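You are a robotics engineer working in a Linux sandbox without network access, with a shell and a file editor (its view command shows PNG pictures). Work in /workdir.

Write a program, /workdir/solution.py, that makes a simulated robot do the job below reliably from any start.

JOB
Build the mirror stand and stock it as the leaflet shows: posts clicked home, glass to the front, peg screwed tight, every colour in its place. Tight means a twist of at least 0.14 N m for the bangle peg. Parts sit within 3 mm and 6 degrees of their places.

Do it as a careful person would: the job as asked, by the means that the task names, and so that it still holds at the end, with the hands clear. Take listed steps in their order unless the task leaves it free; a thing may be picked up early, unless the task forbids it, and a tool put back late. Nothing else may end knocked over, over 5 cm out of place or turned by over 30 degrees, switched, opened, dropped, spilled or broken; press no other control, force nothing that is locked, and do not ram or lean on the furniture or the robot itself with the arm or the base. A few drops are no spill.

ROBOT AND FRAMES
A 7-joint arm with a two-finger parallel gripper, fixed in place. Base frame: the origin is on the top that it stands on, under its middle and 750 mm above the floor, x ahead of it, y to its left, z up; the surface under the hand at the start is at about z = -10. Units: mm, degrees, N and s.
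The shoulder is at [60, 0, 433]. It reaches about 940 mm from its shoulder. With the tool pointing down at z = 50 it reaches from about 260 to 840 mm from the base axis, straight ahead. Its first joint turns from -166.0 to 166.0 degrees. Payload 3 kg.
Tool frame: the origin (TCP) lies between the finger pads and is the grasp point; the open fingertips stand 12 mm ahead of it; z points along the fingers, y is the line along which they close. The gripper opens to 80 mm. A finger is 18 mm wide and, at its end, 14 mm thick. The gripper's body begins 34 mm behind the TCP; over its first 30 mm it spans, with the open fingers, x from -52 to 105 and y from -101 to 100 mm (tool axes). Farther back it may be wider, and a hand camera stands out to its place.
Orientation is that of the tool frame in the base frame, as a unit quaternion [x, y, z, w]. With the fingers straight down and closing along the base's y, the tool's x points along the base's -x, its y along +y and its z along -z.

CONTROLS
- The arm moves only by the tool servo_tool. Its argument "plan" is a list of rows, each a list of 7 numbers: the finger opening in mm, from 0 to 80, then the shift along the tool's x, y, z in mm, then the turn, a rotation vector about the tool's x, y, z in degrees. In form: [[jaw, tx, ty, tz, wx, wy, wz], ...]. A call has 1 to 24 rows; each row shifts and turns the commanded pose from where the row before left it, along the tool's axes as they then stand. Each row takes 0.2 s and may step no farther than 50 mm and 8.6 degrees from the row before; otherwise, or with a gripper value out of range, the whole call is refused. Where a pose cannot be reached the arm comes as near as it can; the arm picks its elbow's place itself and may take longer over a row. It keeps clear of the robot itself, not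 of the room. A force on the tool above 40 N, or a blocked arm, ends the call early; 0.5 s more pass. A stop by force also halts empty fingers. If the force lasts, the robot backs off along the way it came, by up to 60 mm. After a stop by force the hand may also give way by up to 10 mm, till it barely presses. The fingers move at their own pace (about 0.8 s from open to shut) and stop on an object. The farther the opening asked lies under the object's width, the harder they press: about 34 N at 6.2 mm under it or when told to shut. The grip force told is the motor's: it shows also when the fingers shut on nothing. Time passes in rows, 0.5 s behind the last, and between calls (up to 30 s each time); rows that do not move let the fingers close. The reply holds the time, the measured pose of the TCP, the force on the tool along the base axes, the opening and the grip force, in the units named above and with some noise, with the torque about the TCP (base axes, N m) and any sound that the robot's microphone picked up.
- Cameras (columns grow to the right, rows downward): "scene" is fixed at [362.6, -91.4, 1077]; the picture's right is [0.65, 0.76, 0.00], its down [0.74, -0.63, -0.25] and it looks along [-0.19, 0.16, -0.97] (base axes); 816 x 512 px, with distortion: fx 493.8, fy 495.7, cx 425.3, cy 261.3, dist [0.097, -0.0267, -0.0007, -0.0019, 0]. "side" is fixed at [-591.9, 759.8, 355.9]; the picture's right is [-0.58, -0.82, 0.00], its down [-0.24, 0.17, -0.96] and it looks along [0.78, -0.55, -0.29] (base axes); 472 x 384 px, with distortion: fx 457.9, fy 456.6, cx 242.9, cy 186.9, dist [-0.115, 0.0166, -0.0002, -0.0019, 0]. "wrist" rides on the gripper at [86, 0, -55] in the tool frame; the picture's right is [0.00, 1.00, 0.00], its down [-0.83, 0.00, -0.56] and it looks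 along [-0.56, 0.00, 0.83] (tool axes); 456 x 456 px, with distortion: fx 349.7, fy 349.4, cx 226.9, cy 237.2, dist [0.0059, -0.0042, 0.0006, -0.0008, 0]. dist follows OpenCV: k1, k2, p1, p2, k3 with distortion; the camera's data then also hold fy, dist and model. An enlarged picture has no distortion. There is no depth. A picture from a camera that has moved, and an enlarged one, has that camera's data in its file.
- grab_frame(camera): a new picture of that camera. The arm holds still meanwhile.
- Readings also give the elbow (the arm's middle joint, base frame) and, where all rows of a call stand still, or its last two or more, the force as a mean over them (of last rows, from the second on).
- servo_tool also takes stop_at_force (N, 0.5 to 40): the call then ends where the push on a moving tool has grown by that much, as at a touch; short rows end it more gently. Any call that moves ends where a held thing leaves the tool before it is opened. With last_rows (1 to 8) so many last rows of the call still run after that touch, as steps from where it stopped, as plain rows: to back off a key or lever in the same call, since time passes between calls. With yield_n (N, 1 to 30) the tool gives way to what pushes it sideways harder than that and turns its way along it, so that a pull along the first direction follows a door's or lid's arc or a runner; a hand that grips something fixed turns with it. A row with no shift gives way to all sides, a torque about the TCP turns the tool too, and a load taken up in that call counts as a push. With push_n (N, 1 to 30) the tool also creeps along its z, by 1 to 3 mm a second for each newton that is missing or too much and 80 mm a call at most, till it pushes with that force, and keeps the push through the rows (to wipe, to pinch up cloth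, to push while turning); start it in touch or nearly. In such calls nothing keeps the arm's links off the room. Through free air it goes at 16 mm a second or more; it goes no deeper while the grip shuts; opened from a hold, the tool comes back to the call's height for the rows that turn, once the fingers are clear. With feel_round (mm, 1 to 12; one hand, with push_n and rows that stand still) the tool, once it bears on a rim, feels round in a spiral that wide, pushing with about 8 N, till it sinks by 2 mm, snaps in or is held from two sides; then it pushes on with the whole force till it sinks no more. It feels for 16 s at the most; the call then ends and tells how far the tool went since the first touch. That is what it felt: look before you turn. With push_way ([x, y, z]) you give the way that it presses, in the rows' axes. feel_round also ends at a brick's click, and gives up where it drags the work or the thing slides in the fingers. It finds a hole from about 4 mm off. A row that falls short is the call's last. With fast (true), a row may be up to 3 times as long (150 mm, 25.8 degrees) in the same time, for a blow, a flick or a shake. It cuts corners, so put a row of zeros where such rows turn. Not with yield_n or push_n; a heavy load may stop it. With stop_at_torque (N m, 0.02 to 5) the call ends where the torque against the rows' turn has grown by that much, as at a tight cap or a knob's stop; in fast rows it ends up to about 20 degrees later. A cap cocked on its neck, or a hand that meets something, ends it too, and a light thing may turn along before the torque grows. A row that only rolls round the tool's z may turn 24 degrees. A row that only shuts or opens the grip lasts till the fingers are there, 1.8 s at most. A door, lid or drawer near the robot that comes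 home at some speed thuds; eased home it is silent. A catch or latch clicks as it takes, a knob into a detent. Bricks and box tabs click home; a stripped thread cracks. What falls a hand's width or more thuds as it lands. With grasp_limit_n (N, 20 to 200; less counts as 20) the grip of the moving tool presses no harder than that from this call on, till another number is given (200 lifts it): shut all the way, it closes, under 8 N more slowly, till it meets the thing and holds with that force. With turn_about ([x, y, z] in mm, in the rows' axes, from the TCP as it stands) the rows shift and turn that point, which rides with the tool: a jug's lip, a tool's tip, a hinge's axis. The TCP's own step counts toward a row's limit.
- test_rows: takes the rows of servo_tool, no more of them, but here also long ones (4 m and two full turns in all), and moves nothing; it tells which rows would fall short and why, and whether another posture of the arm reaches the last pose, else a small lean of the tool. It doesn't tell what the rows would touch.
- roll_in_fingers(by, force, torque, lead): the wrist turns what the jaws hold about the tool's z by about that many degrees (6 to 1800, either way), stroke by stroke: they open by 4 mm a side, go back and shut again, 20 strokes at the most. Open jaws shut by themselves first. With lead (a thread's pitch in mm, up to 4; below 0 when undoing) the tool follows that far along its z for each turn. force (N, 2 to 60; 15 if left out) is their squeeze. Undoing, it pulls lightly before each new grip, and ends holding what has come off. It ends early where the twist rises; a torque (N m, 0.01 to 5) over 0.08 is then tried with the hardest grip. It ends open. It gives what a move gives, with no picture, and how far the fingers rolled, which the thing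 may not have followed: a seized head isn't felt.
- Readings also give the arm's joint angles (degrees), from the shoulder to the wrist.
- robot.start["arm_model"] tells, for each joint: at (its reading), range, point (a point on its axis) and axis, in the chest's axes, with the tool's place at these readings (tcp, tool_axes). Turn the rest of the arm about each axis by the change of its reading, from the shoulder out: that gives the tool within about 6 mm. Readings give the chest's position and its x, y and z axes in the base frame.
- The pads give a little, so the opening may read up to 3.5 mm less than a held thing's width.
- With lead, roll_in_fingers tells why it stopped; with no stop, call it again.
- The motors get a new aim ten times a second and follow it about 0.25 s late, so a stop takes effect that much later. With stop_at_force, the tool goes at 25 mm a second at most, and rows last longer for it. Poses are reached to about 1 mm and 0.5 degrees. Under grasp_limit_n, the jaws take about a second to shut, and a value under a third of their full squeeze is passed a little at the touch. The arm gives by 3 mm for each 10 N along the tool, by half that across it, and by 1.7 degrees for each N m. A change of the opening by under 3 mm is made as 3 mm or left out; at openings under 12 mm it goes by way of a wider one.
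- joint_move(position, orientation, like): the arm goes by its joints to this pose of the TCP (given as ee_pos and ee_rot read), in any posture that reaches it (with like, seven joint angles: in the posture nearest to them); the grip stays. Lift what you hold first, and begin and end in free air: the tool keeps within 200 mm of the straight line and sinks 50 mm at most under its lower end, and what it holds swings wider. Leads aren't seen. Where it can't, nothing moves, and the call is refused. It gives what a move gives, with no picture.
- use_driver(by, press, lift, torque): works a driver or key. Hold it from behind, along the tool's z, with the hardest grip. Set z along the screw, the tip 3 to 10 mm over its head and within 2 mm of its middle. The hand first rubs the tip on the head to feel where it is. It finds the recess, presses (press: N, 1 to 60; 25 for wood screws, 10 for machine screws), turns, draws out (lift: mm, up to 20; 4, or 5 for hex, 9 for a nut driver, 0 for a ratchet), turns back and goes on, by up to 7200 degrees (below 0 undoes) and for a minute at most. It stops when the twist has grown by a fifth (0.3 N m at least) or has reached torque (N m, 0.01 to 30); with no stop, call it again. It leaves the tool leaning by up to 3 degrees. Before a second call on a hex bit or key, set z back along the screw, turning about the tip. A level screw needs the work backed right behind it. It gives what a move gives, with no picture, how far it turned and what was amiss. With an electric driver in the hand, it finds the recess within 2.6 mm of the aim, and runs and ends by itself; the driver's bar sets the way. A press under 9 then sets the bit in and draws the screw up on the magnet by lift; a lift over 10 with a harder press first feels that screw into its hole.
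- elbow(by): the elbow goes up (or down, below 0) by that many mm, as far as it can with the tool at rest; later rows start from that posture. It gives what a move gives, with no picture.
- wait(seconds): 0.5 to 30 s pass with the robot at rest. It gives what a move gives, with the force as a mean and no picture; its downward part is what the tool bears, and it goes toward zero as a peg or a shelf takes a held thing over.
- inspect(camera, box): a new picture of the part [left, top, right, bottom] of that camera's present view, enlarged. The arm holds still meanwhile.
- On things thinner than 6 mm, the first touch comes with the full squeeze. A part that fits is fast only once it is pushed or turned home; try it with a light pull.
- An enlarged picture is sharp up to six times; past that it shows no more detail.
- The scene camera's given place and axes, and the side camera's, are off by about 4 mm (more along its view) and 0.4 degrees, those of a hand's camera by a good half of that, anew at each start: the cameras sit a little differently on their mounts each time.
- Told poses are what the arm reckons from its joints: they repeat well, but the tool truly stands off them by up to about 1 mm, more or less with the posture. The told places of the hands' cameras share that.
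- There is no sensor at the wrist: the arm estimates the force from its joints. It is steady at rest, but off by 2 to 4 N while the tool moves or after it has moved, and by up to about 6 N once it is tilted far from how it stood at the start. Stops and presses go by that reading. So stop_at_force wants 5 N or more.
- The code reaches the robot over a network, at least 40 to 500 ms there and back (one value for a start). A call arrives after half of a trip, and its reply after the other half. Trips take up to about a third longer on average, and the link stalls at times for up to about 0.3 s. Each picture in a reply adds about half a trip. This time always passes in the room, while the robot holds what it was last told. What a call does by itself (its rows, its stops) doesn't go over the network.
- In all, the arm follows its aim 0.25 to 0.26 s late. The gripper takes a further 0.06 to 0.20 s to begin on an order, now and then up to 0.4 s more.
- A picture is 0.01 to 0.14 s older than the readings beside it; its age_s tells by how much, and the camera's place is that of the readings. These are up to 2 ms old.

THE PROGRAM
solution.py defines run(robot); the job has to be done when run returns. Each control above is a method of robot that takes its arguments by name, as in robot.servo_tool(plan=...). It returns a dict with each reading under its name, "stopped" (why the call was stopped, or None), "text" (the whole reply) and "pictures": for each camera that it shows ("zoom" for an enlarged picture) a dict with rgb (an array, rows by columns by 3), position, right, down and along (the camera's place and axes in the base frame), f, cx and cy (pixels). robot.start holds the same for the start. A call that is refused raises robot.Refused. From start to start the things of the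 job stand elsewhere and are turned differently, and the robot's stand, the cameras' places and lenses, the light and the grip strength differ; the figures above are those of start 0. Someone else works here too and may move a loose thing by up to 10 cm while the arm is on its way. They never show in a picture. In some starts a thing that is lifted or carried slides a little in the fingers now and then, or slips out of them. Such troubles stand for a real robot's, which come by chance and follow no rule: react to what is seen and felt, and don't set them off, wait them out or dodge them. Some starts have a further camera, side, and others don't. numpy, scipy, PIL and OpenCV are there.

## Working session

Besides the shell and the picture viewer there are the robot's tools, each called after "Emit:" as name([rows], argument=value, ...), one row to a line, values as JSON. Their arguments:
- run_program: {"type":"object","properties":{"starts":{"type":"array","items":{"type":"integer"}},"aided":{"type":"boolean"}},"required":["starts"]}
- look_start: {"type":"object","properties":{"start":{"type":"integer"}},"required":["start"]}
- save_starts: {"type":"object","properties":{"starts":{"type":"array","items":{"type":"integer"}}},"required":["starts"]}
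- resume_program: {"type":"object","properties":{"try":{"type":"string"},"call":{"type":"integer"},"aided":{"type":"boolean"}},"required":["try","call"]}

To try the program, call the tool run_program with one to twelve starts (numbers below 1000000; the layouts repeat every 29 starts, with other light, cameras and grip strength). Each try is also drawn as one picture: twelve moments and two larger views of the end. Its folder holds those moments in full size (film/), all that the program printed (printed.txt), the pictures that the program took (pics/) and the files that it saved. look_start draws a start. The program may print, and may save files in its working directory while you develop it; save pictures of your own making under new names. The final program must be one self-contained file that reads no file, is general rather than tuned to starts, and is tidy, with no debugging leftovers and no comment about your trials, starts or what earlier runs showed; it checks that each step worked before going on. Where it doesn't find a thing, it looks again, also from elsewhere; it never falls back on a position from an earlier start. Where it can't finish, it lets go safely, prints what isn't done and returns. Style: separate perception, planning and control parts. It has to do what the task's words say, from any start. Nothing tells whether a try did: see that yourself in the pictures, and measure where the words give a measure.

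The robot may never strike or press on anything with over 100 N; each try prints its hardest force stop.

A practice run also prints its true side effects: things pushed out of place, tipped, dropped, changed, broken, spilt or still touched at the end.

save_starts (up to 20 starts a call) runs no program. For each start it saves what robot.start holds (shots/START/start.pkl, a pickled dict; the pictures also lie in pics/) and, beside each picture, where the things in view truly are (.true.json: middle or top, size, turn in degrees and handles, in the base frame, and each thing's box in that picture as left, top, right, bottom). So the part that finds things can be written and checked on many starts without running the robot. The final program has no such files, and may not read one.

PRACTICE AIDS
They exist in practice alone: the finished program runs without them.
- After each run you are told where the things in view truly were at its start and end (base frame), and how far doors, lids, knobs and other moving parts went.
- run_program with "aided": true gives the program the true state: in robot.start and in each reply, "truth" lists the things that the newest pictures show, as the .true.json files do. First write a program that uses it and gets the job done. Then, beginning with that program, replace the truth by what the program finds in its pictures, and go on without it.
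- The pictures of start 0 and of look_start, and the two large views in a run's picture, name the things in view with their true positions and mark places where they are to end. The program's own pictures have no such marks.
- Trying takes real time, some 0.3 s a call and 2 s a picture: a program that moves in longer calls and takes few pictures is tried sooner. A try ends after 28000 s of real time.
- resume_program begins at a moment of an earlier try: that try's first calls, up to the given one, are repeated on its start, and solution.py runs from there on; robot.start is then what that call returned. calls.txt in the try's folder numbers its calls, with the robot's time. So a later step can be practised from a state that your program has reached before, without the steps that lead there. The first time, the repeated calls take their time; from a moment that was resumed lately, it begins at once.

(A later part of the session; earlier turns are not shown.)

Emit:
run_program(starts=[312,313,314,315,316,317,318,319,320,321,322,323])

```text
start 312: the program ran to its end; ended at 1329 s after 796 calls; force stops 0; side effects: none; picture: runs/061_start312/film.png
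truly, at the start (base frame, mm): mirror middle [363.0, -34.0, 59.0], turned -95.0 degrees; top rail middle [178.0, -17.0, 11.0], turned -95.0 degrees; bangle middle [320.0, -741.0, 5.0], turned -99.0 degrees; lipstick rack middle [62.0, -575.0, 5.0], turned 33.0 degrees; brush holder middle [165.0, -732.0, 19.0], turned -99.0 degrees; red lipstick middle [246.0, -745.0, 33.0], turned 9.0 degrees; pink lipstick middle [230.0, -570.0, 33.0], turned -99.0 degrees; orange lipstick middle [401.0, -659.0, 27.0], turned -99.0 degrees; purple lipstick middle [223.0, -615.0, 33.0], turned -99.0 degrees; teal nail polish middle [292.0, -605.0, 30.0], turned 35.0 degrees; yellow nail polish middle [278.0, -653.0, 30.0], turned -99.0 degrees; black powder brush middle [385.0, -579.0, 8.0], turned 50.0 degrees; white blusher brush middle [343.0, -658.0, 58.0], turned -99.0 degrees; grooved post middle [268.0, 35.0, 71.0], turned -95.0 degrees; grooved post middle [263.0, -25.0, 71.0], turned -95.0 degrees; bangle peg middle [257.0, -95.0, 23.0], turned 85.0 degrees
truly, at the end (base frame, mm): mirror middle [353.0, -341.0, 75.0], turned 85.0 degrees; top rail middle [353.0, -341.0, 144.0], turned 85.0 degrees; bangle middle [263.0, -458.0, 21.0], turned 62.0 degrees; lipstick rack middle [266.0, -301.0, 15.0], turned 86.0 degrees; brush holder middle [287.0, -199.0, 23.0], turned -95.0 degrees; red lipstick middle [270.0, -252.0, 41.0], turned -94.0 degrees; pink lipstick middle [268.0, -285.0, 41.0], turned 176.0 degrees; orange lipstick middle [265.0, -318.0, 41.0], turned -95.0 degrees; purple lipstick middle [262.0, -351.0, 41.0], turned 176.0 degrees; teal nail polish middle [246.0, -394.0, 34.0], turned -30.0 degrees; yellow nail polish middle [294.0, -398.0, 34.0],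 turned -87.0 degrees; black powder brush middle [307.0, -200.0, 66.0], turned -64.0 degrees; white blusher brush middle [267.0, -197.0, 66.0], turned -155.0 degrees; grooved post middle [346.0, -428.0, 75.0], turned 86.0 degrees; grooved post middle [361.0, -253.0, 75.0], turned 85.0 degrees; bangle peg middle [263.0, -458.0, 39.0], turned 10.0 degrees
Setback: the first post has shifted
Setback: the first post has shifted
Setback: the top rail has shifted
Setback: the black powder brush has shifted
The mirror stand is built and stocked.

start 313: the program ran to its end; ended at 1402 s after 772 calls; force stops 0; side effects: none; picture: runs/061_start313/film.png
truly, at the start (base frame, mm): mirror middle [372.0, 245.0, 62.0], turned -96.0 degrees; top rail middle [188.0, 263.0, 14.0], turned -96.0 degrees; bangle middle [432.0, -487.0, 8.0], turned -89.0 degrees; lipstick rack middle [253.0, -395.0, 14.0], turned -89.0 degrees; brush holder middle [277.0, -505.0, 22.0], turned -89.0 degrees; red lipstick middle [314.0, -450.0, 36.0], turned -57.0 degrees; pink lipstick middle [314.0, -334.0, 36.0], turned -89.0 degrees; orange lipstick middle [357.0, -493.0, 36.0], turned 170.0 degrees; purple lipstick middle [315.0, -379.0, 36.0], turned -89.0 degrees; teal nail polish middle [375.0, -348.0, 33.0], turned -89.0 degrees; yellow nail polish middle [375.0, -408.0, 33.0], turned -89.0 degrees; black powder brush middle [440.0, -347.0, 61.0], turned -89.0 degrees; white blusher brush middle [440.0, -402.0, 61.0], turned -89.0 degrees; grooved post middle [279.0, 315.0, 74.0], turned -96.0 degrees; grooved post middle [273.0, 255.0, 74.0], turned -96.0 degrees; bangle peg middle [266.0, 185.0, 26.0], turned 84.0 degrees
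truly, at the end (base frame, mm): mirror middle [434.0, -79.0, 78.0], turned -86.0 degrees; top rail middle [434.0, -80.0, 147.0], turned 94.0 degrees; bangle middle [364.0, -211.0, 24.0], turned -160.0 degrees; lipstick rack middle [343.0, -55.0, 18.0], turned -86.0 degrees; brush holder middle [348.0, 49.0, 26.0], turned 94.0 degrees; red lipstick middle [339.0, -5.0, 44.0], turned 4.0 degrees; pink lipstick middle [342.0, -38.0, 44.0], turned -176.0 degrees; orange lipstick middle [344.0, -71.0, 44.0], turned 94.0 degrees; purple lipstick middle [346.0, -104.0, 44.0], turned -86.0 degrees; teal nail polish middle [337.0, -148.0, 37.0], turned -10.0 degrees; yellow nail polish middle [385.0, -146.0, 37.0], turned -135.0 degrees; black powder brush middle [368.0, 50.0, 69.0], turned 49.0 degrees; white blusher brush middle [329.0, 48.0, 69.0], turned -130.0 degrees; grooved post middle [441.0, -167.0, 78.0], turned -86.0 degrees; grooved post middle [428.0, 8.0, 78.0], turned -86.0 degrees; bangle peg middle [364.0, -210.0, 42.0], turned 57.0 degrees
Setback: the arm was stopped on its way
The bangle peg has slipped out of the hand.
Setback: the bangle peg is not where it was
Setback: the arm was stopped on its way
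The pink lipstick has slipped out of the hand.
The mirror stand is built and stocked.

start 314: the program ran to its end; ended at 877 s after 438 calls; force stops 0; side effects: none; picture: runs/061_start314/film.png
truly, at the start (base frame, mm): mirror middle [374.0, 55.0, 66.0], turned -98.0 degrees; top rail middle [191.0, 82.0, 18.0], turned -98.0 degrees; bangle middle [337.0, -650.0, 12.0], turned 31.0 degrees; lipstick rack middle [170.0, -528.0, 18.0], turned -95.0 degrees; brush holder middle [101.0, -438.0, 20.0], turned 169.0 degrees; red lipstick middle [255.0, -613.0, 40.0], turned 7.0 degrees; pink lipstick middle [296.0, -476.0, 40.0], turned -14.0 degrees; orange lipstick middle [218.0, -476.0, 40.0], turned -168.0 degrees; purple lipstick middle [233.0, -519.0, 40.0], turned -95.0 degrees; teal nail polish middle [226.0, -651.0, 37.0], turned -103.0 degrees; yellow nail polish middle [290.0, -554.0, 37.0], turned -95.0 degrees; black powder brush middle [406.0, -463.0, 21.0], turned -77.0 degrees; white blusher brush middle [355.0, -555.0, 65.0], turned -95.0 degrees; grooved post middle [284.0, 129.0, 78.0], turned -98.0 degrees; grooved post middle [275.0, 70.0, 78.0], turned -98.0 degrees; bangle peg middle [265.0, 0.0, 30.0], turned 82.0 degrees
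truly, at the end (base frame, mm): mirror middle [361.0, -257.0, 82.0], turned -96.0 degrees; top rail middle [361.0, -256.0, 151.0], turned 85.0 degrees; bangle middle [337.0, -650.0, 12.0], turned 31.0 degrees; lipstick rack middle [275.0, -216.0, 22.0], turned -95.0 degrees; brush holder middle [127.0, -301.0, 16.0], turned -14.0 degrees; red lipstick middle [255.0, -613.0, 40.0], turned 7.0 degrees; pink lipstick middle [296.0, -476.0, 40.0], turned -14.0 degrees; orange lipstick middle [218.0, -476.0, 40.0], turned -168.0 degrees; purple lipstick middle [233.0, -519.0, 40.0], turned -95.0 degrees; teal nail polish middle [226.0, -651.0, 37.0], turned -103.0 degrees; yellow nail polish middle [290.0, -554.0, 37.0], turned -95.0 degrees; black powder brush middle [406.0, -463.0, 21.0], turned -77.0 degrees; white blusher brush middle [355.0, -555.0, 65.0], turned -95.0 degrees; grooved post middle [353.0, -344.0, 82.0], turned 85.0 degrees; grooved post middle [370.0, -169.0, 82.0], turned -95.0 degrees; bangle peg middle [270.0, -373.0, 46.0], turned -98.0 degrees
Setback: the arm was stopped on its way
The brush holder has slipped out of the hand.
Setback: there is no way to move the brush holder
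Setback: there is no way to move the brush holder
Stopping: there is no way to move the brush holder
Not done: brush holder, red lipstick, pink lipstick, orange lipstick, purple lipstick, teal nail polish, yellow nail polish, bangle, black powder brush, white blusher brush

start 315: the program ran to its end; ended at 1162 s after 740 calls; force stops 0; side effects: none; picture: runs/061_start315/film.png
truly, at the start (base frame, mm): mirror middle [10.0, 492.0, 60.0], turned -46.0 degrees; top rail middle [-124.0, 365.0, 12.0], turned -46.0 degrees; bangle middle [547.0, 41.0, 6.0], turned -39.0 degrees; lipstick rack middle [297.0, -188.0, 6.0], turned 152.0 degrees; brush holder middle [461.0, -89.0, 20.0], turned -39.0 degrees; red lipstick middle [424.0, -8.0, 34.0], turned -39.0 degrees; pink lipstick middle [359.0, 67.0, 34.0], turned -55.0 degrees; orange lipstick middle [514.0, -38.0, 34.0], turned -169.0 degrees; purple lipstick middle [390.0, 21.0, 34.0], turned -39.0 degrees; teal nail polish middle [416.0, 119.0, 31.0], turned -141.0 degrees; yellow nail polish middle [456.0, 33.0, 31.0], turned 94.0 degrees; black powder brush middle [463.0, 206.0, 3.0], turned -83.0 degrees; white blusher brush middle [488.0, 102.0, 59.0], turned -39.0 degrees; grooved post middle [-104.0, 467.0, 72.0], turned -46.0 degrees; grooved post middle [-63.0, 423.0, 72.0], turned -46.0 degrees; bangle peg middle [6.0, 382.0, 18.0], turned 89.0 degrees
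truly, at the end (base frame, mm): mirror middle [270.0, 299.0, 76.0], turned -40.0 degrees; top rail middle [270.0, 300.0, 145.0], turned 140.0 degrees; bangle middle [316.0, 158.0, 22.0], turned 87.0 degrees; lipstick rack middle [188.0, 250.0, 16.0], turned 140.0 degrees; brush holder middle [117.0, 326.0, 24.0], turned 140.0 degrees; red lipstick middle [149.0, 282.0, 42.0], turned -130.0 degrees; pink lipstick middle [175.0, 261.0, 42.0], turned 140.0 degrees; orange lipstick middle [200.0, 239.0, 42.0], turned 140.0 degrees; purple lipstick middle [226.0, 219.0, 42.0], turned -40.0 degrees; teal nail polish middle [252.0, 181.0, 35.0], turned 150.0 degrees; yellow nail polish middle [283.0, 218.0, 35.0], turned 27.0 degrees; black powder brush middle [130.0, 342.0, 67.0], turned 84.0 degrees; white blusher brush middle [105.0, 311.0, 67.0], turned 154.0 degrees; grooved post middle [338.0, 244.0, 76.0], turned -40.0 degrees; grooved post middle [202.0, 356.0, 76.0], turned -40.0 degrees; bangle peg middle [315.0, 158.0, 40.0], turned 139.0 degrees
Setback: the bangle peg has shifted
The mirror stand is built and stocked.

start 316: the program ran to its end; ended at 1285 s after 720 calls; force stops 0; side effects: none; picture: runs/061_start316/film.png
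truly, at the start (base frame, mm): mirror middle [355.0, 356.0, 65.0], turned -79.0 degrees; top rail middle [174.0, 320.0, 17.0], turned -79.0 degrees; bangle middle [429.0, -377.0, 11.0], turned -85.0 degrees; lipstick rack middle [244.0, -298.0, 17.0], turned -85.0 degrees; brush holder middle [73.0, -212.0, 20.0], turned 152.0 degrees; red lipstick middle [316.0, -336.0, 39.0], turned 174.0 degrees; pink lipstick middle [450.0, -244.0, 39.0], turned -161.0 degrees; orange lipstick middle [211.0, -449.0, 33.0], turned -68.0 degrees; purple lipstick middle [284.0, -232.0, 39.0], turned 115.0 degrees; teal nail polish middle [400.0, -228.0, 36.0], turned 177.0 degrees; yellow nail polish middle [367.0, -302.0, 36.0], turned -85.0 degrees; black powder brush middle [331.0, -383.0, 15.0], turned 52.0 degrees; white blusher brush middle [432.0, -292.0, 65.0], turned -85.0 degrees; grooved post middle [245.0, 395.0, 77.0], turned -79.0 degrees; grooved post middle [257.0, 337.0, 77.0], turned -79.0 degrees; bangle peg middle [264.0, 282.0, 23.0], turned 66.0 degrees
truly, at the end (base frame, mm): mirror middle [425.0, 3.0, 81.0], turned -85.0 degrees; top rail middle [425.0, 3.0, 150.0], turned 95.0 degrees; bangle middle [356.0, -128.0, 27.0], turned -81.0 degrees; lipstick rack middle [333.0, 27.0, 21.0], turned -85.0 degrees; brush holder middle [337.0, 131.0, 30.0], turned -85.0 degrees; red lipstick middle [328.0, 77.0, 47.0], turned -86.0 degrees; pink lipstick middle [331.0, 44.0, 47.0], turned -176.0 degrees; orange lipstick middle [334.0, 11.0, 47.0], turned 4.0 degrees; purple lipstick middle [337.0, -22.0, 47.0], turned -175.0 degrees; teal nail polish middle [328.0, -67.0, 40.0], turned -117.0 degrees; yellow nail polish middle [375.0, -63.0, 40.0], turned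 -127.0 degrees; black powder brush middle [357.0, 132.0, 73.0], turned 174.0 degrees; white blusher brush middle [317.0, 129.0, 73.0], turned -71.0 degrees; grooved post middle [432.0, -85.0, 81.0], turned -85.0 degrees; grooved post middle [417.0, 91.0, 81.0], turned -85.0 degrees; bangle peg middle [356.0, -128.0, 45.0], turned 53.0 degrees
Setback: the bangle peg has shifted
Setback: the pink lipstick has shifted
The mirror stand is built and stocked.

start 317: the program ran to its end; ended at 1152 s after 666 calls; force stops 0; side effects: none; picture: runs/061_start317/film.png
truly, at the start (base frame, mm): mirror middle [8.0, 470.0, 63.0], turned -28.0 degrees; top rail middle [-78.0, 306.0, 15.0], turned -28.0 degrees; bangle middle [578.0, 6.0, 9.0], turned -41.0 degrees; lipstick rack middle [390.0, -66.0, 15.0], turned -41.0 degrees; brush holder middle [283.0, -109.0, 17.0], turned -137.0 degrees; red lipstick middle [453.0, -39.0, 37.0], turned -41.0 degrees; pink lipstick middle [453.0, 108.0, 37.0], turned -29.0 degrees; orange lipstick middle [566.0, -60.0, 37.0], turned 40.0 degrees; purple lipstick middle [419.0, -9.0, 37.0], turned -41.0 degrees; teal nail polish middle [436.0, 68.0, 34.0], turned 79.0 degrees; yellow nail polish middle [481.0, 17.0, 34.0], turned -41.0 degrees; black powder brush middle [505.0, 141.0, 12.0], turned 30.0 degrees; white blusher brush middle [520.0, 69.0, 62.0], turned -41.0 degrees; grooved post middle [-91.0, 409.0, 75.0], turned -28.0 degrees; grooved post middle [-38.0, 381.0, 75.0], turned -28.0 degrees; bangle peg middle [24.0, 349.0, 27.0], turned 152.0 degrees
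truly, at the end (base frame, mm): mirror middle [306.0, 273.0, 79.0], turned -41.0 degrees; top rail middle [307.0, 272.0, 148.0], turned 139.0 degrees; bangle middle [349.0, 130.0, 25.0], turned 68.0 degrees; lipstick rack middle [224.0, 225.0, 19.0], turned -41.0 degrees; brush holder middle [155.0, 302.0, 27.0], turned 139.0 degrees; red lipstick middle [186.0, 257.0, 45.0], turned 49.0 degrees; pink lipstick middle [211.0, 236.0, 45.0], turned 49.0 degrees; orange lipstick middle [236.0, 214.0, 45.0], turned 49.0 degrees; purple lipstick middle [261.0, 193.0, 45.0], turned -131.0 degrees; teal nail polish middle [286.0, 155.0, 38.0], turned 22.0 degrees; yellow nail polish middle [318.0, 190.0, 38.0], turned -95.0 degrees; black powder brush middle [168.0, 317.0, 70.0], turned 134.0 degrees; white blusher brush middle [141.0, 287.0, 70.0], turned 79.0 degrees; grooved post middle [241.0, 330.0, 79.0], turned -41.0 degrees; grooved post middle [374.0, 215.0, 79.0], turned -41.0 degrees; bangle peg middle [349.0, 130.0, 43.0], turned 26.0 degrees
The mirror stand is built and stocked.

start 318: the program ran to its end; ended at 1081 s after 673 calls; force stops 0; side effects: none; picture: runs/061_start318/film.png
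truly, at the start (base frame, mm): mirror middle [64.0, 497.0, 65.0], turned -44.0 degrees; top rail middle [-64.0, 363.0, 17.0], turned -44.0 degrees; bangle middle [570.0, 26.0, 11.0], turned 172.0 degrees; lipstick rack middle [374.0, -36.0, 17.0], turned -47.0 degrees; brush holder middle [238.0, -95.0, 20.0], turned -175.0 degrees; red lipstick middle [450.0, -17.0, 39.0], turned 60.0 degrees; pink lipstick middle [425.0, 7.0, 39.0], turned -128.0 degrees; orange lipstick middle [471.0, -78.0, 39.0], turned 13.0 degrees; purple lipstick middle [538.0, -58.0, 39.0], turned 29.0 degrees; teal nail polish middle [450.0, 84.0, 36.0], turned 164.0 degrees; yellow nail polish middle [473.0, 36.0, 36.0], turned -47.0 degrees; black powder brush middle [514.0, 121.0, 15.0], turned -140.0 degrees; white blusher brush middle [517.0, 84.0, 65.0], turned -47.0 degrees; grooved post middle [-48.0, 466.0, 77.0], turned -44.0 degrees; grooved post middle [-5.0, 424.0, 77.0], turned -44.0 degrees; bangle peg middle [46.0, 376.0, 29.0], turned 136.0 degrees
truly, at the end (base frame, mm): mirror middle [316.0, 291.0, 81.0], turned -45.0 degrees; top rail middle [316.0, 291.0, 150.0], turned 135.0 degrees; bangle middle [346.0, 146.0, 27.0], turned 96.0 degrees; lipstick rack middle [229.0, 250.0, 21.0], turned 135.0 degrees; brush holder middle [165.0, 333.0, 30.0], turned 135.0 degrees; red lipstick middle [194.0, 286.0, 47.0], turned 135.0 degrees; pink lipstick middle [217.0, 262.0, 47.0], turned -136.0 degrees; orange lipstick middle [240.0, 238.0, 47.0], turned 45.0 degrees; purple lipstick middle [264.0, 214.0, 47.0], turned 45.0 degrees; teal nail polish middle [286.0, 175.0, 40.0], turned 91.0 degrees; yellow nail polish middle [320.0, 208.0, 40.0], turned -94.0 degrees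; black powder brush middle [179.0, 347.0, 73.0], turned 26.0 degrees; white blusher brush middle [151.0, 319.0, 73.0], turned 60.0 degrees; grooved post middle [254.0, 354.0, 81.0], turned -46.0 degrees; grooved post middle [377.0, 228.0, 81.0], turned 134.0 degrees; bangle peg middle [346.0, 146.0, 45.0], turned -178.0 degrees
The mirror stand is built and stocked.

start 319: the program ran to its end; ended at 1100 s after 689 calls; force stops 0; side effects: none; picture: runs/061_start319/film.png
truly, at the start (base frame, mm): mirror middle [65.0, 486.0, 62.0], turned -62.0 degrees; top rail middle [-98.0, 400.0, 14.0], turned -62.0 degrees; bangle middle [523.0, -54.0, 8.0], turned -51.0 degrees; lipstick rack middle [325.0, -93.0, 14.0], turned -51.0 degrees; brush holder middle [227.0, -199.0, 16.0], turned 37.0 degrees; red lipstick middle [441.0, -16.0, 36.0], turned -85.0 degrees; pink lipstick middle [436.0, 123.0, 30.0], turned 117.0 degrees; orange lipstick middle [354.0, 3.0, 36.0], turned 160.0 degrees; purple lipstick middle [384.0, -64.0, 36.0], turned -104.0 degrees; teal nail polish middle [392.0, 19.0, 33.0], turned -51.0 degrees; yellow nail polish middle [431.0, -129.0, 33.0], turned 7.0 degrees; black powder brush middle [442.0, 60.0, 61.0], turned -51.0 degrees; white blusher brush middle [477.0, 18.0, 61.0], turned -51.0 degrees; grooved post middle [-52.0, 492.0, 74.0], turned -62.0 degrees; grooved post middle [-23.0, 440.0, 74.0], turned -62.0 degrees; bangle peg middle [9.0, 378.0, 26.0], turned 118.0 degrees
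truly, at the end (base frame, mm): mirror middle [295.0, 255.0, 78.0], turned -51.0 degrees; top rail middle [295.0, 254.0, 147.0], turned 129.0 degrees; bangle middle [311.0, 106.0, 24.0], turned 137.0 degrees; lipstick rack middle [205.0, 223.0, 18.0], turned -51.0 degrees; brush holder middle [151.0, 312.0, 26.0], turned 129.0 degrees; red lipstick middle [174.0, 262.0, 44.0], turned 39.0 degrees; pink lipstick middle [195.0, 236.0, 44.0], turned -51.0 degrees; orange lipstick middle [216.0, 210.0, 44.0], turned -142.0 degrees; purple lipstick middle [236.0, 184.0, 44.0], turned 129.0 degrees; teal nail polish middle [253.0, 141.0, 37.0], turned -16.0 degrees; yellow nail polish middle [291.0, 172.0, 37.0], turned -60.0 degrees; black powder brush middle [167.0, 324.0, 69.0], turned -171.0 degrees; white blusher brush middle [136.0, 299.0, 69.0], turned -111.0 degrees; grooved post middle [240.0, 323.0, 78.0], turned -51.0 degrees; grooved post middle [350.0, 186.0, 78.0], turned -51.0 degrees; bangle peg middle [311.0, 107.0, 42.0], turned -168.0 degrees
Setback: the bangle peg has shifted
The mirror stand is built and stocked.

start 320: the program ran to its end; ended at 1036 s after 670 calls; force stops 0; side effects: none; picture: runs/061_start320/film.png
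truly, at the start (base frame, mm): mirror middle [41.0, 478.0, 63.0], turned -59.0 degrees; top rail middle [-117.0, 382.0, 15.0], turned -59.0 degrees; bangle middle [573.0, -45.0, 9.0], turned -115.0 degrees; lipstick rack middle [362.0, -98.0, 15.0], turned -48.0 degrees; brush holder middle [347.0, -201.0, 18.0], turned -54.0 degrees; red lipstick middle [446.0, -74.0, 37.0], turned 57.0 degrees; pink lipstick middle [368.0, -12.0, 37.0], turned -48.0 degrees; orange lipstick middle [462.0, -141.0, 37.0], turned 15.0 degrees; purple lipstick middle [435.0, 36.0, 37.0], turned 133.0 degrees; teal nail polish middle [419.0, -9.0, 34.0], turned -51.0 degrees; yellow nail polish middle [462.0, -27.0, 34.0], turned -48.0 degrees; black powder brush middle [515.0, -122.0, 14.0], turned -120.0 degrees; white blusher brush middle [507.0, 20.0, 63.0], turned -48.0 degrees; grooved post middle [-76.0, 478.0, 76.0], turned -59.0 degrees; grooved post middle [-45.0, 426.0, 76.0], turned -59.0 degrees; bangle peg middle [-8.0, 367.0, 27.0], turned 121.0 degrees
truly, at the end (base frame, mm): mirror middle [293.0, 266.0, 79.0], turned -47.0 degrees; top rail middle [293.0, 265.0, 149.0], turned 133.0 degrees; bangle middle [320.0, 119.0, 25.0], turned 3.0 degrees; lipstick rack middle [205.0, 227.0, 19.0], turned -47.0 degrees; brush holder middle [145.0, 311.0, 28.0], turned 133.0 degrees; red lipstick middle [171.0, 263.0, 45.0], turned 43.0 degrees; pink lipstick middle [194.0, 239.0, 45.0], turned -47.0 degrees; orange lipstick middle [216.0, 214.0, 45.0], turned 43.0 degrees; purple lipstick middle [239.0, 191.0, 45.0], turned 43.0 degrees; teal nail polish middle [260.0, 150.0, 38.0], turned -129.0 degrees; yellow nail polish middle [296.0, 183.0, 38.0], turned -65.0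 degrees; black powder brush middle [159.0, 324.0, 71.0], turned 87.0 degrees; white blusher brush middle [130.0, 297.0, 71.0], turned 103.0 degrees; grooved post middle [233.0, 329.0, 80.0], turned -47.0 degrees; grooved post middle [353.0, 201.0, 80.0], turned -47.0 degrees; bangle peg middle [320.0, 119.0, 44.0], turned 74.0 degrees
The mirror stand is built and stocked.

start 321: the program ran to its end; ended at 1725 s after 1041 calls; force stops 0; side effects: none; picture: runs/061_start321/film.png
truly, at the start (base frame, mm): mirror middle [367.0, 296.0, 68.0], turned -100.0 degrees; top rail middle [184.0, 327.0, 20.0], turned -100.0 degrees; bangle middle [370.0, -423.0, 14.0], turned -91.0 degrees; lipstick rack middle [195.0, -325.0, 20.0], turned -91.0 degrees; brush holder middle [215.0, -435.0, 28.0], turned -91.0 degrees; red lipstick middle [256.0, -356.0, 42.0], turned -91.0 degrees; pink lipstick middle [258.0, -266.0, 42.0], turned -91.0 degrees; orange lipstick middle [293.0, -435.0, 42.0], turned 150.0 degrees; purple lipstick middle [244.0, -310.0, 42.0], turned -169.0 degrees; teal nail polish middle [327.0, -273.0, 39.0], turned -41.0 degrees; yellow nail polish middle [316.0, -342.0, 39.0], turned -91.0 degrees; black powder brush middle [408.0, -245.0, 18.0], turned 75.0 degrees; white blusher brush middle [382.0, -338.0, 67.0], turned -91.0 degrees; grooved post middle [278.0, 372.0, 80.0], turned -100.0 degrees; grooved post middle [268.0, 313.0, 80.0], turned -100.0 degrees; bangle peg middle [250.0, 259.0, 26.0], turned -66.0 degrees
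truly, at the end (base frame, mm): mirror middle [396.0, -21.0, 84.0], turned -91.0 degrees; top rail middle [396.0, -21.0, 153.0], turned 89.0 degrees; bangle middle [315.0, -146.0, 30.0], turned -76.0 degrees; lipstick rack middle [305.0, 11.0, 24.0], turned 89.0 degrees; brush holder middle [320.0, 114.0, 32.0], turned 89.0 degrees; red lipstick middle [306.0, 61.0, 50.0], turned -1.0 degrees; pink lipstick middle [306.0, 28.0, 50.0], turned 0.0 degrees; orange lipstick middle [305.0, -5.0, 50.0], turned 179.0 degrees; purple lipstick middle [305.0, -38.0, 50.0], turned 89.0 degrees; teal nail polish middle [293.0, -82.0, 43.0], turned 120.0 degrees; yellow nail polish middle [340.0, -83.0, 43.0], turned -138.0 degrees; black powder brush middle [340.0, 114.0, 75.0], turned 161.0 degrees; white blusher brush middle [300.0, 115.0, 75.0], turned 30.0 degrees; grooved post middle [395.0, -109.0, 84.0], turned -91.0 degrees; grooved post middle [396.0, 67.0, 84.0], turned -91.0 degrees; bangle peg middle [314.0, -146.0, 48.0], turned -151.0 degrees
Setback: the bangle peg has shifted
Setback: the arm was stopped on its way
The bangle peg has slipped out of the hand.
Setback: the arm was stopped on its way
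The pink lipstick has slipped out of the hand.
Setback: the arm was stopped on its way
The teal nail polish has slipped out of the hand.
The mirror stand is built and stocked.

start 322: the program ran to its end; ended at 1088 s after 752 calls; force stops 0; side effects: none; picture: runs/061_start322/film.png
truly, at the start (base frame, mm): mirror middle [49.0, 493.0, 60.0], turned -42.0 degrees; top rail middle [-74.0, 355.0, 12.0], turned -42.0 degrees; bangle middle [549.0, 5.0, 6.0], turned -144.0 degrees; lipstick rack middle [363.0, -59.0, 12.0], turned 135.0 degrees; brush holder middle [289.0, -138.0, 15.0], turned 67.0 degrees; red lipstick middle [450.0, -47.0, 34.0], turned 58.0 degrees; pink lipstick middle [368.0, 13.0, 34.0], turned -46.0 degrees; orange lipstick middle [498.0, -49.0, 34.0], turned -46.0 degrees; purple lipstick middle [441.0, 4.0, 34.0], turned 94.0 degrees; teal nail polish middle [422.0, 44.0, 31.0], turned -46.0 degrees; yellow nail polish middle [521.0, -85.0, 31.0], turned 46.0 degrees; black powder brush middle [469.0, 89.0, 60.0], turned -46.0 degrees; white blusher brush middle [507.0, 49.0, 60.0], turned -46.0 degrees; grooved post middle [-62.0, 458.0, 73.0], turned -42.0 degrees; grooved post middle [-17.0, 418.0, 73.0], turned -42.0 degrees; bangle peg middle [35.0, 372.0, 24.0], turned 138.0 degrees
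truly, at the end (base frame, mm): mirror middle [314.0, 275.0, 76.0], turned -45.0 degrees; top rail middle [315.0, 275.0, 146.0], turned 134.0 degrees; bangle middle [346.0, 129.0, 22.0], turned 155.0 degrees; lipstick rack middle [228.0, 235.0, 16.0], turned 134.0 degrees; brush holder middle [166.0, 318.0, 25.0], turned 134.0 degrees; red lipstick middle [193.0, 271.0, 42.0], turned 44.0 degrees; pink lipstick middle [217.0, 247.0, 42.0], turned -46.0 degrees; orange lipstick middle [239.0, 223.0, 42.0], turned -136.0 degrees; purple lipstick middle [262.0, 200.0, 42.0], turned 44.0 degrees; teal nail polish middle [284.0, 159.0, 35.0], turned 25.0 degrees; yellow nail polish middle [319.0, 192.0, 35.0], turned -46.0 degrees; black powder brush middle [180.0, 332.0, 68.0], turned 15.0 degrees; white blusher brush middle [152.0, 304.0, 68.0], turned -46.0 degrees; grooved post middle [376.0, 212.0, 77.0], turned 135.0 degrees; grooved post middle [253.0, 338.0, 77.0], turned -45.0 degrees; bangle peg middle [345.0, 130.0, 41.0], turned 143.0 degrees
The mirror stand is built and stocked.

start 323: the program ran to its end; ended at 1407 s after 834 calls; force stops 0; side effects: none; picture: runs/061_start323/film.png
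truly, at the start (base frame, mm): mirror middle [24.0, 460.0, 59.0], turned -42.0 degrees; top rail middle [-101.0, 323.0, 11.0], turned -42.0 degrees; bangle middle [571.0, -2.0, 5.0], turned -39.0 degrees; lipstick rack middle [281.0, -133.0, 5.0], turned -26.0 degrees; brush holder middle [469.0, -128.0, 19.0], turned -105.0 degrees; red lipstick middle [511.0, -87.0, 33.0], turned 93.0 degrees; pink lipstick middle [378.0, 6.0, 33.0], turned -39.0 degrees; orange lipstick middle [514.0, -40.0, 33.0], turned -39.0 degrees; purple lipstick middle [410.0, -33.0, 33.0], turned 26.0 degrees; teal nail polish middle [427.0, 44.0, 30.0], turned -39.0 degrees; yellow nail polish middle [474.0, 6.0, 30.0], turned -39.0 degrees; black powder brush middle [471.0, 159.0, 2.0], turned -119.0 degrees; white blusher brush middle [511.0, 59.0, 58.0], turned -39.0 degrees; grooved post middle [-88.0, 427.0, 71.0], turned -42.0 degrees; grooved post middle [-44.0, 386.0, 71.0], turned -42.0 degrees; bangle peg middle [8.0, 339.0, 23.0], turned 138.0 degrees
truly, at the end (base frame, mm): mirror middle [281.0, 244.0, 75.0], turned -40.0 degrees; top rail middle [282.0, 243.0, 144.0], turned 140.0 degrees; bangle middle [328.0, 102.0, 21.0], turned 145.0 degrees; lipstick rack middle [200.0, 195.0, 15.0], turned -40.0 degrees; brush holder middle [129.0, 271.0, 23.0], turned 140.0 degrees; red lipstick middle [162.0, 227.0, 41.0], turned -130.0 degrees; pink lipstick middle [187.0, 205.0, 41.0], turned -130.0 degrees; orange lipstick middle [212.0, 184.0, 41.0], turned -41.0 degrees; purple lipstick middle [238.0, 164.0, 41.0], turned 50.0 degrees; teal nail polish middle [264.0, 125.0, 34.0], turned -130.0 degrees; yellow nail polish middle [294.0, 162.0, 34.0], turned -95.0 degrees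; black powder brush middle [142.0, 286.0, 66.0], turned 17.0 degrees; white blusher brush middle [116.0, 256.0, 66.0], turned 77.0 degrees; grooved post middle [350.0, 188.0, 75.0], turned -40.0 degrees; grooved post middle [215.0, 300.0, 75.0], turned -40.0 degrees; bangle peg middle [327.0, 102.0, 39.0], turned 99.0 degrees
Setback: the red lipstick has shifted
Setback: the arm was stopped on its way
The mirror stand is built and stocked.
```

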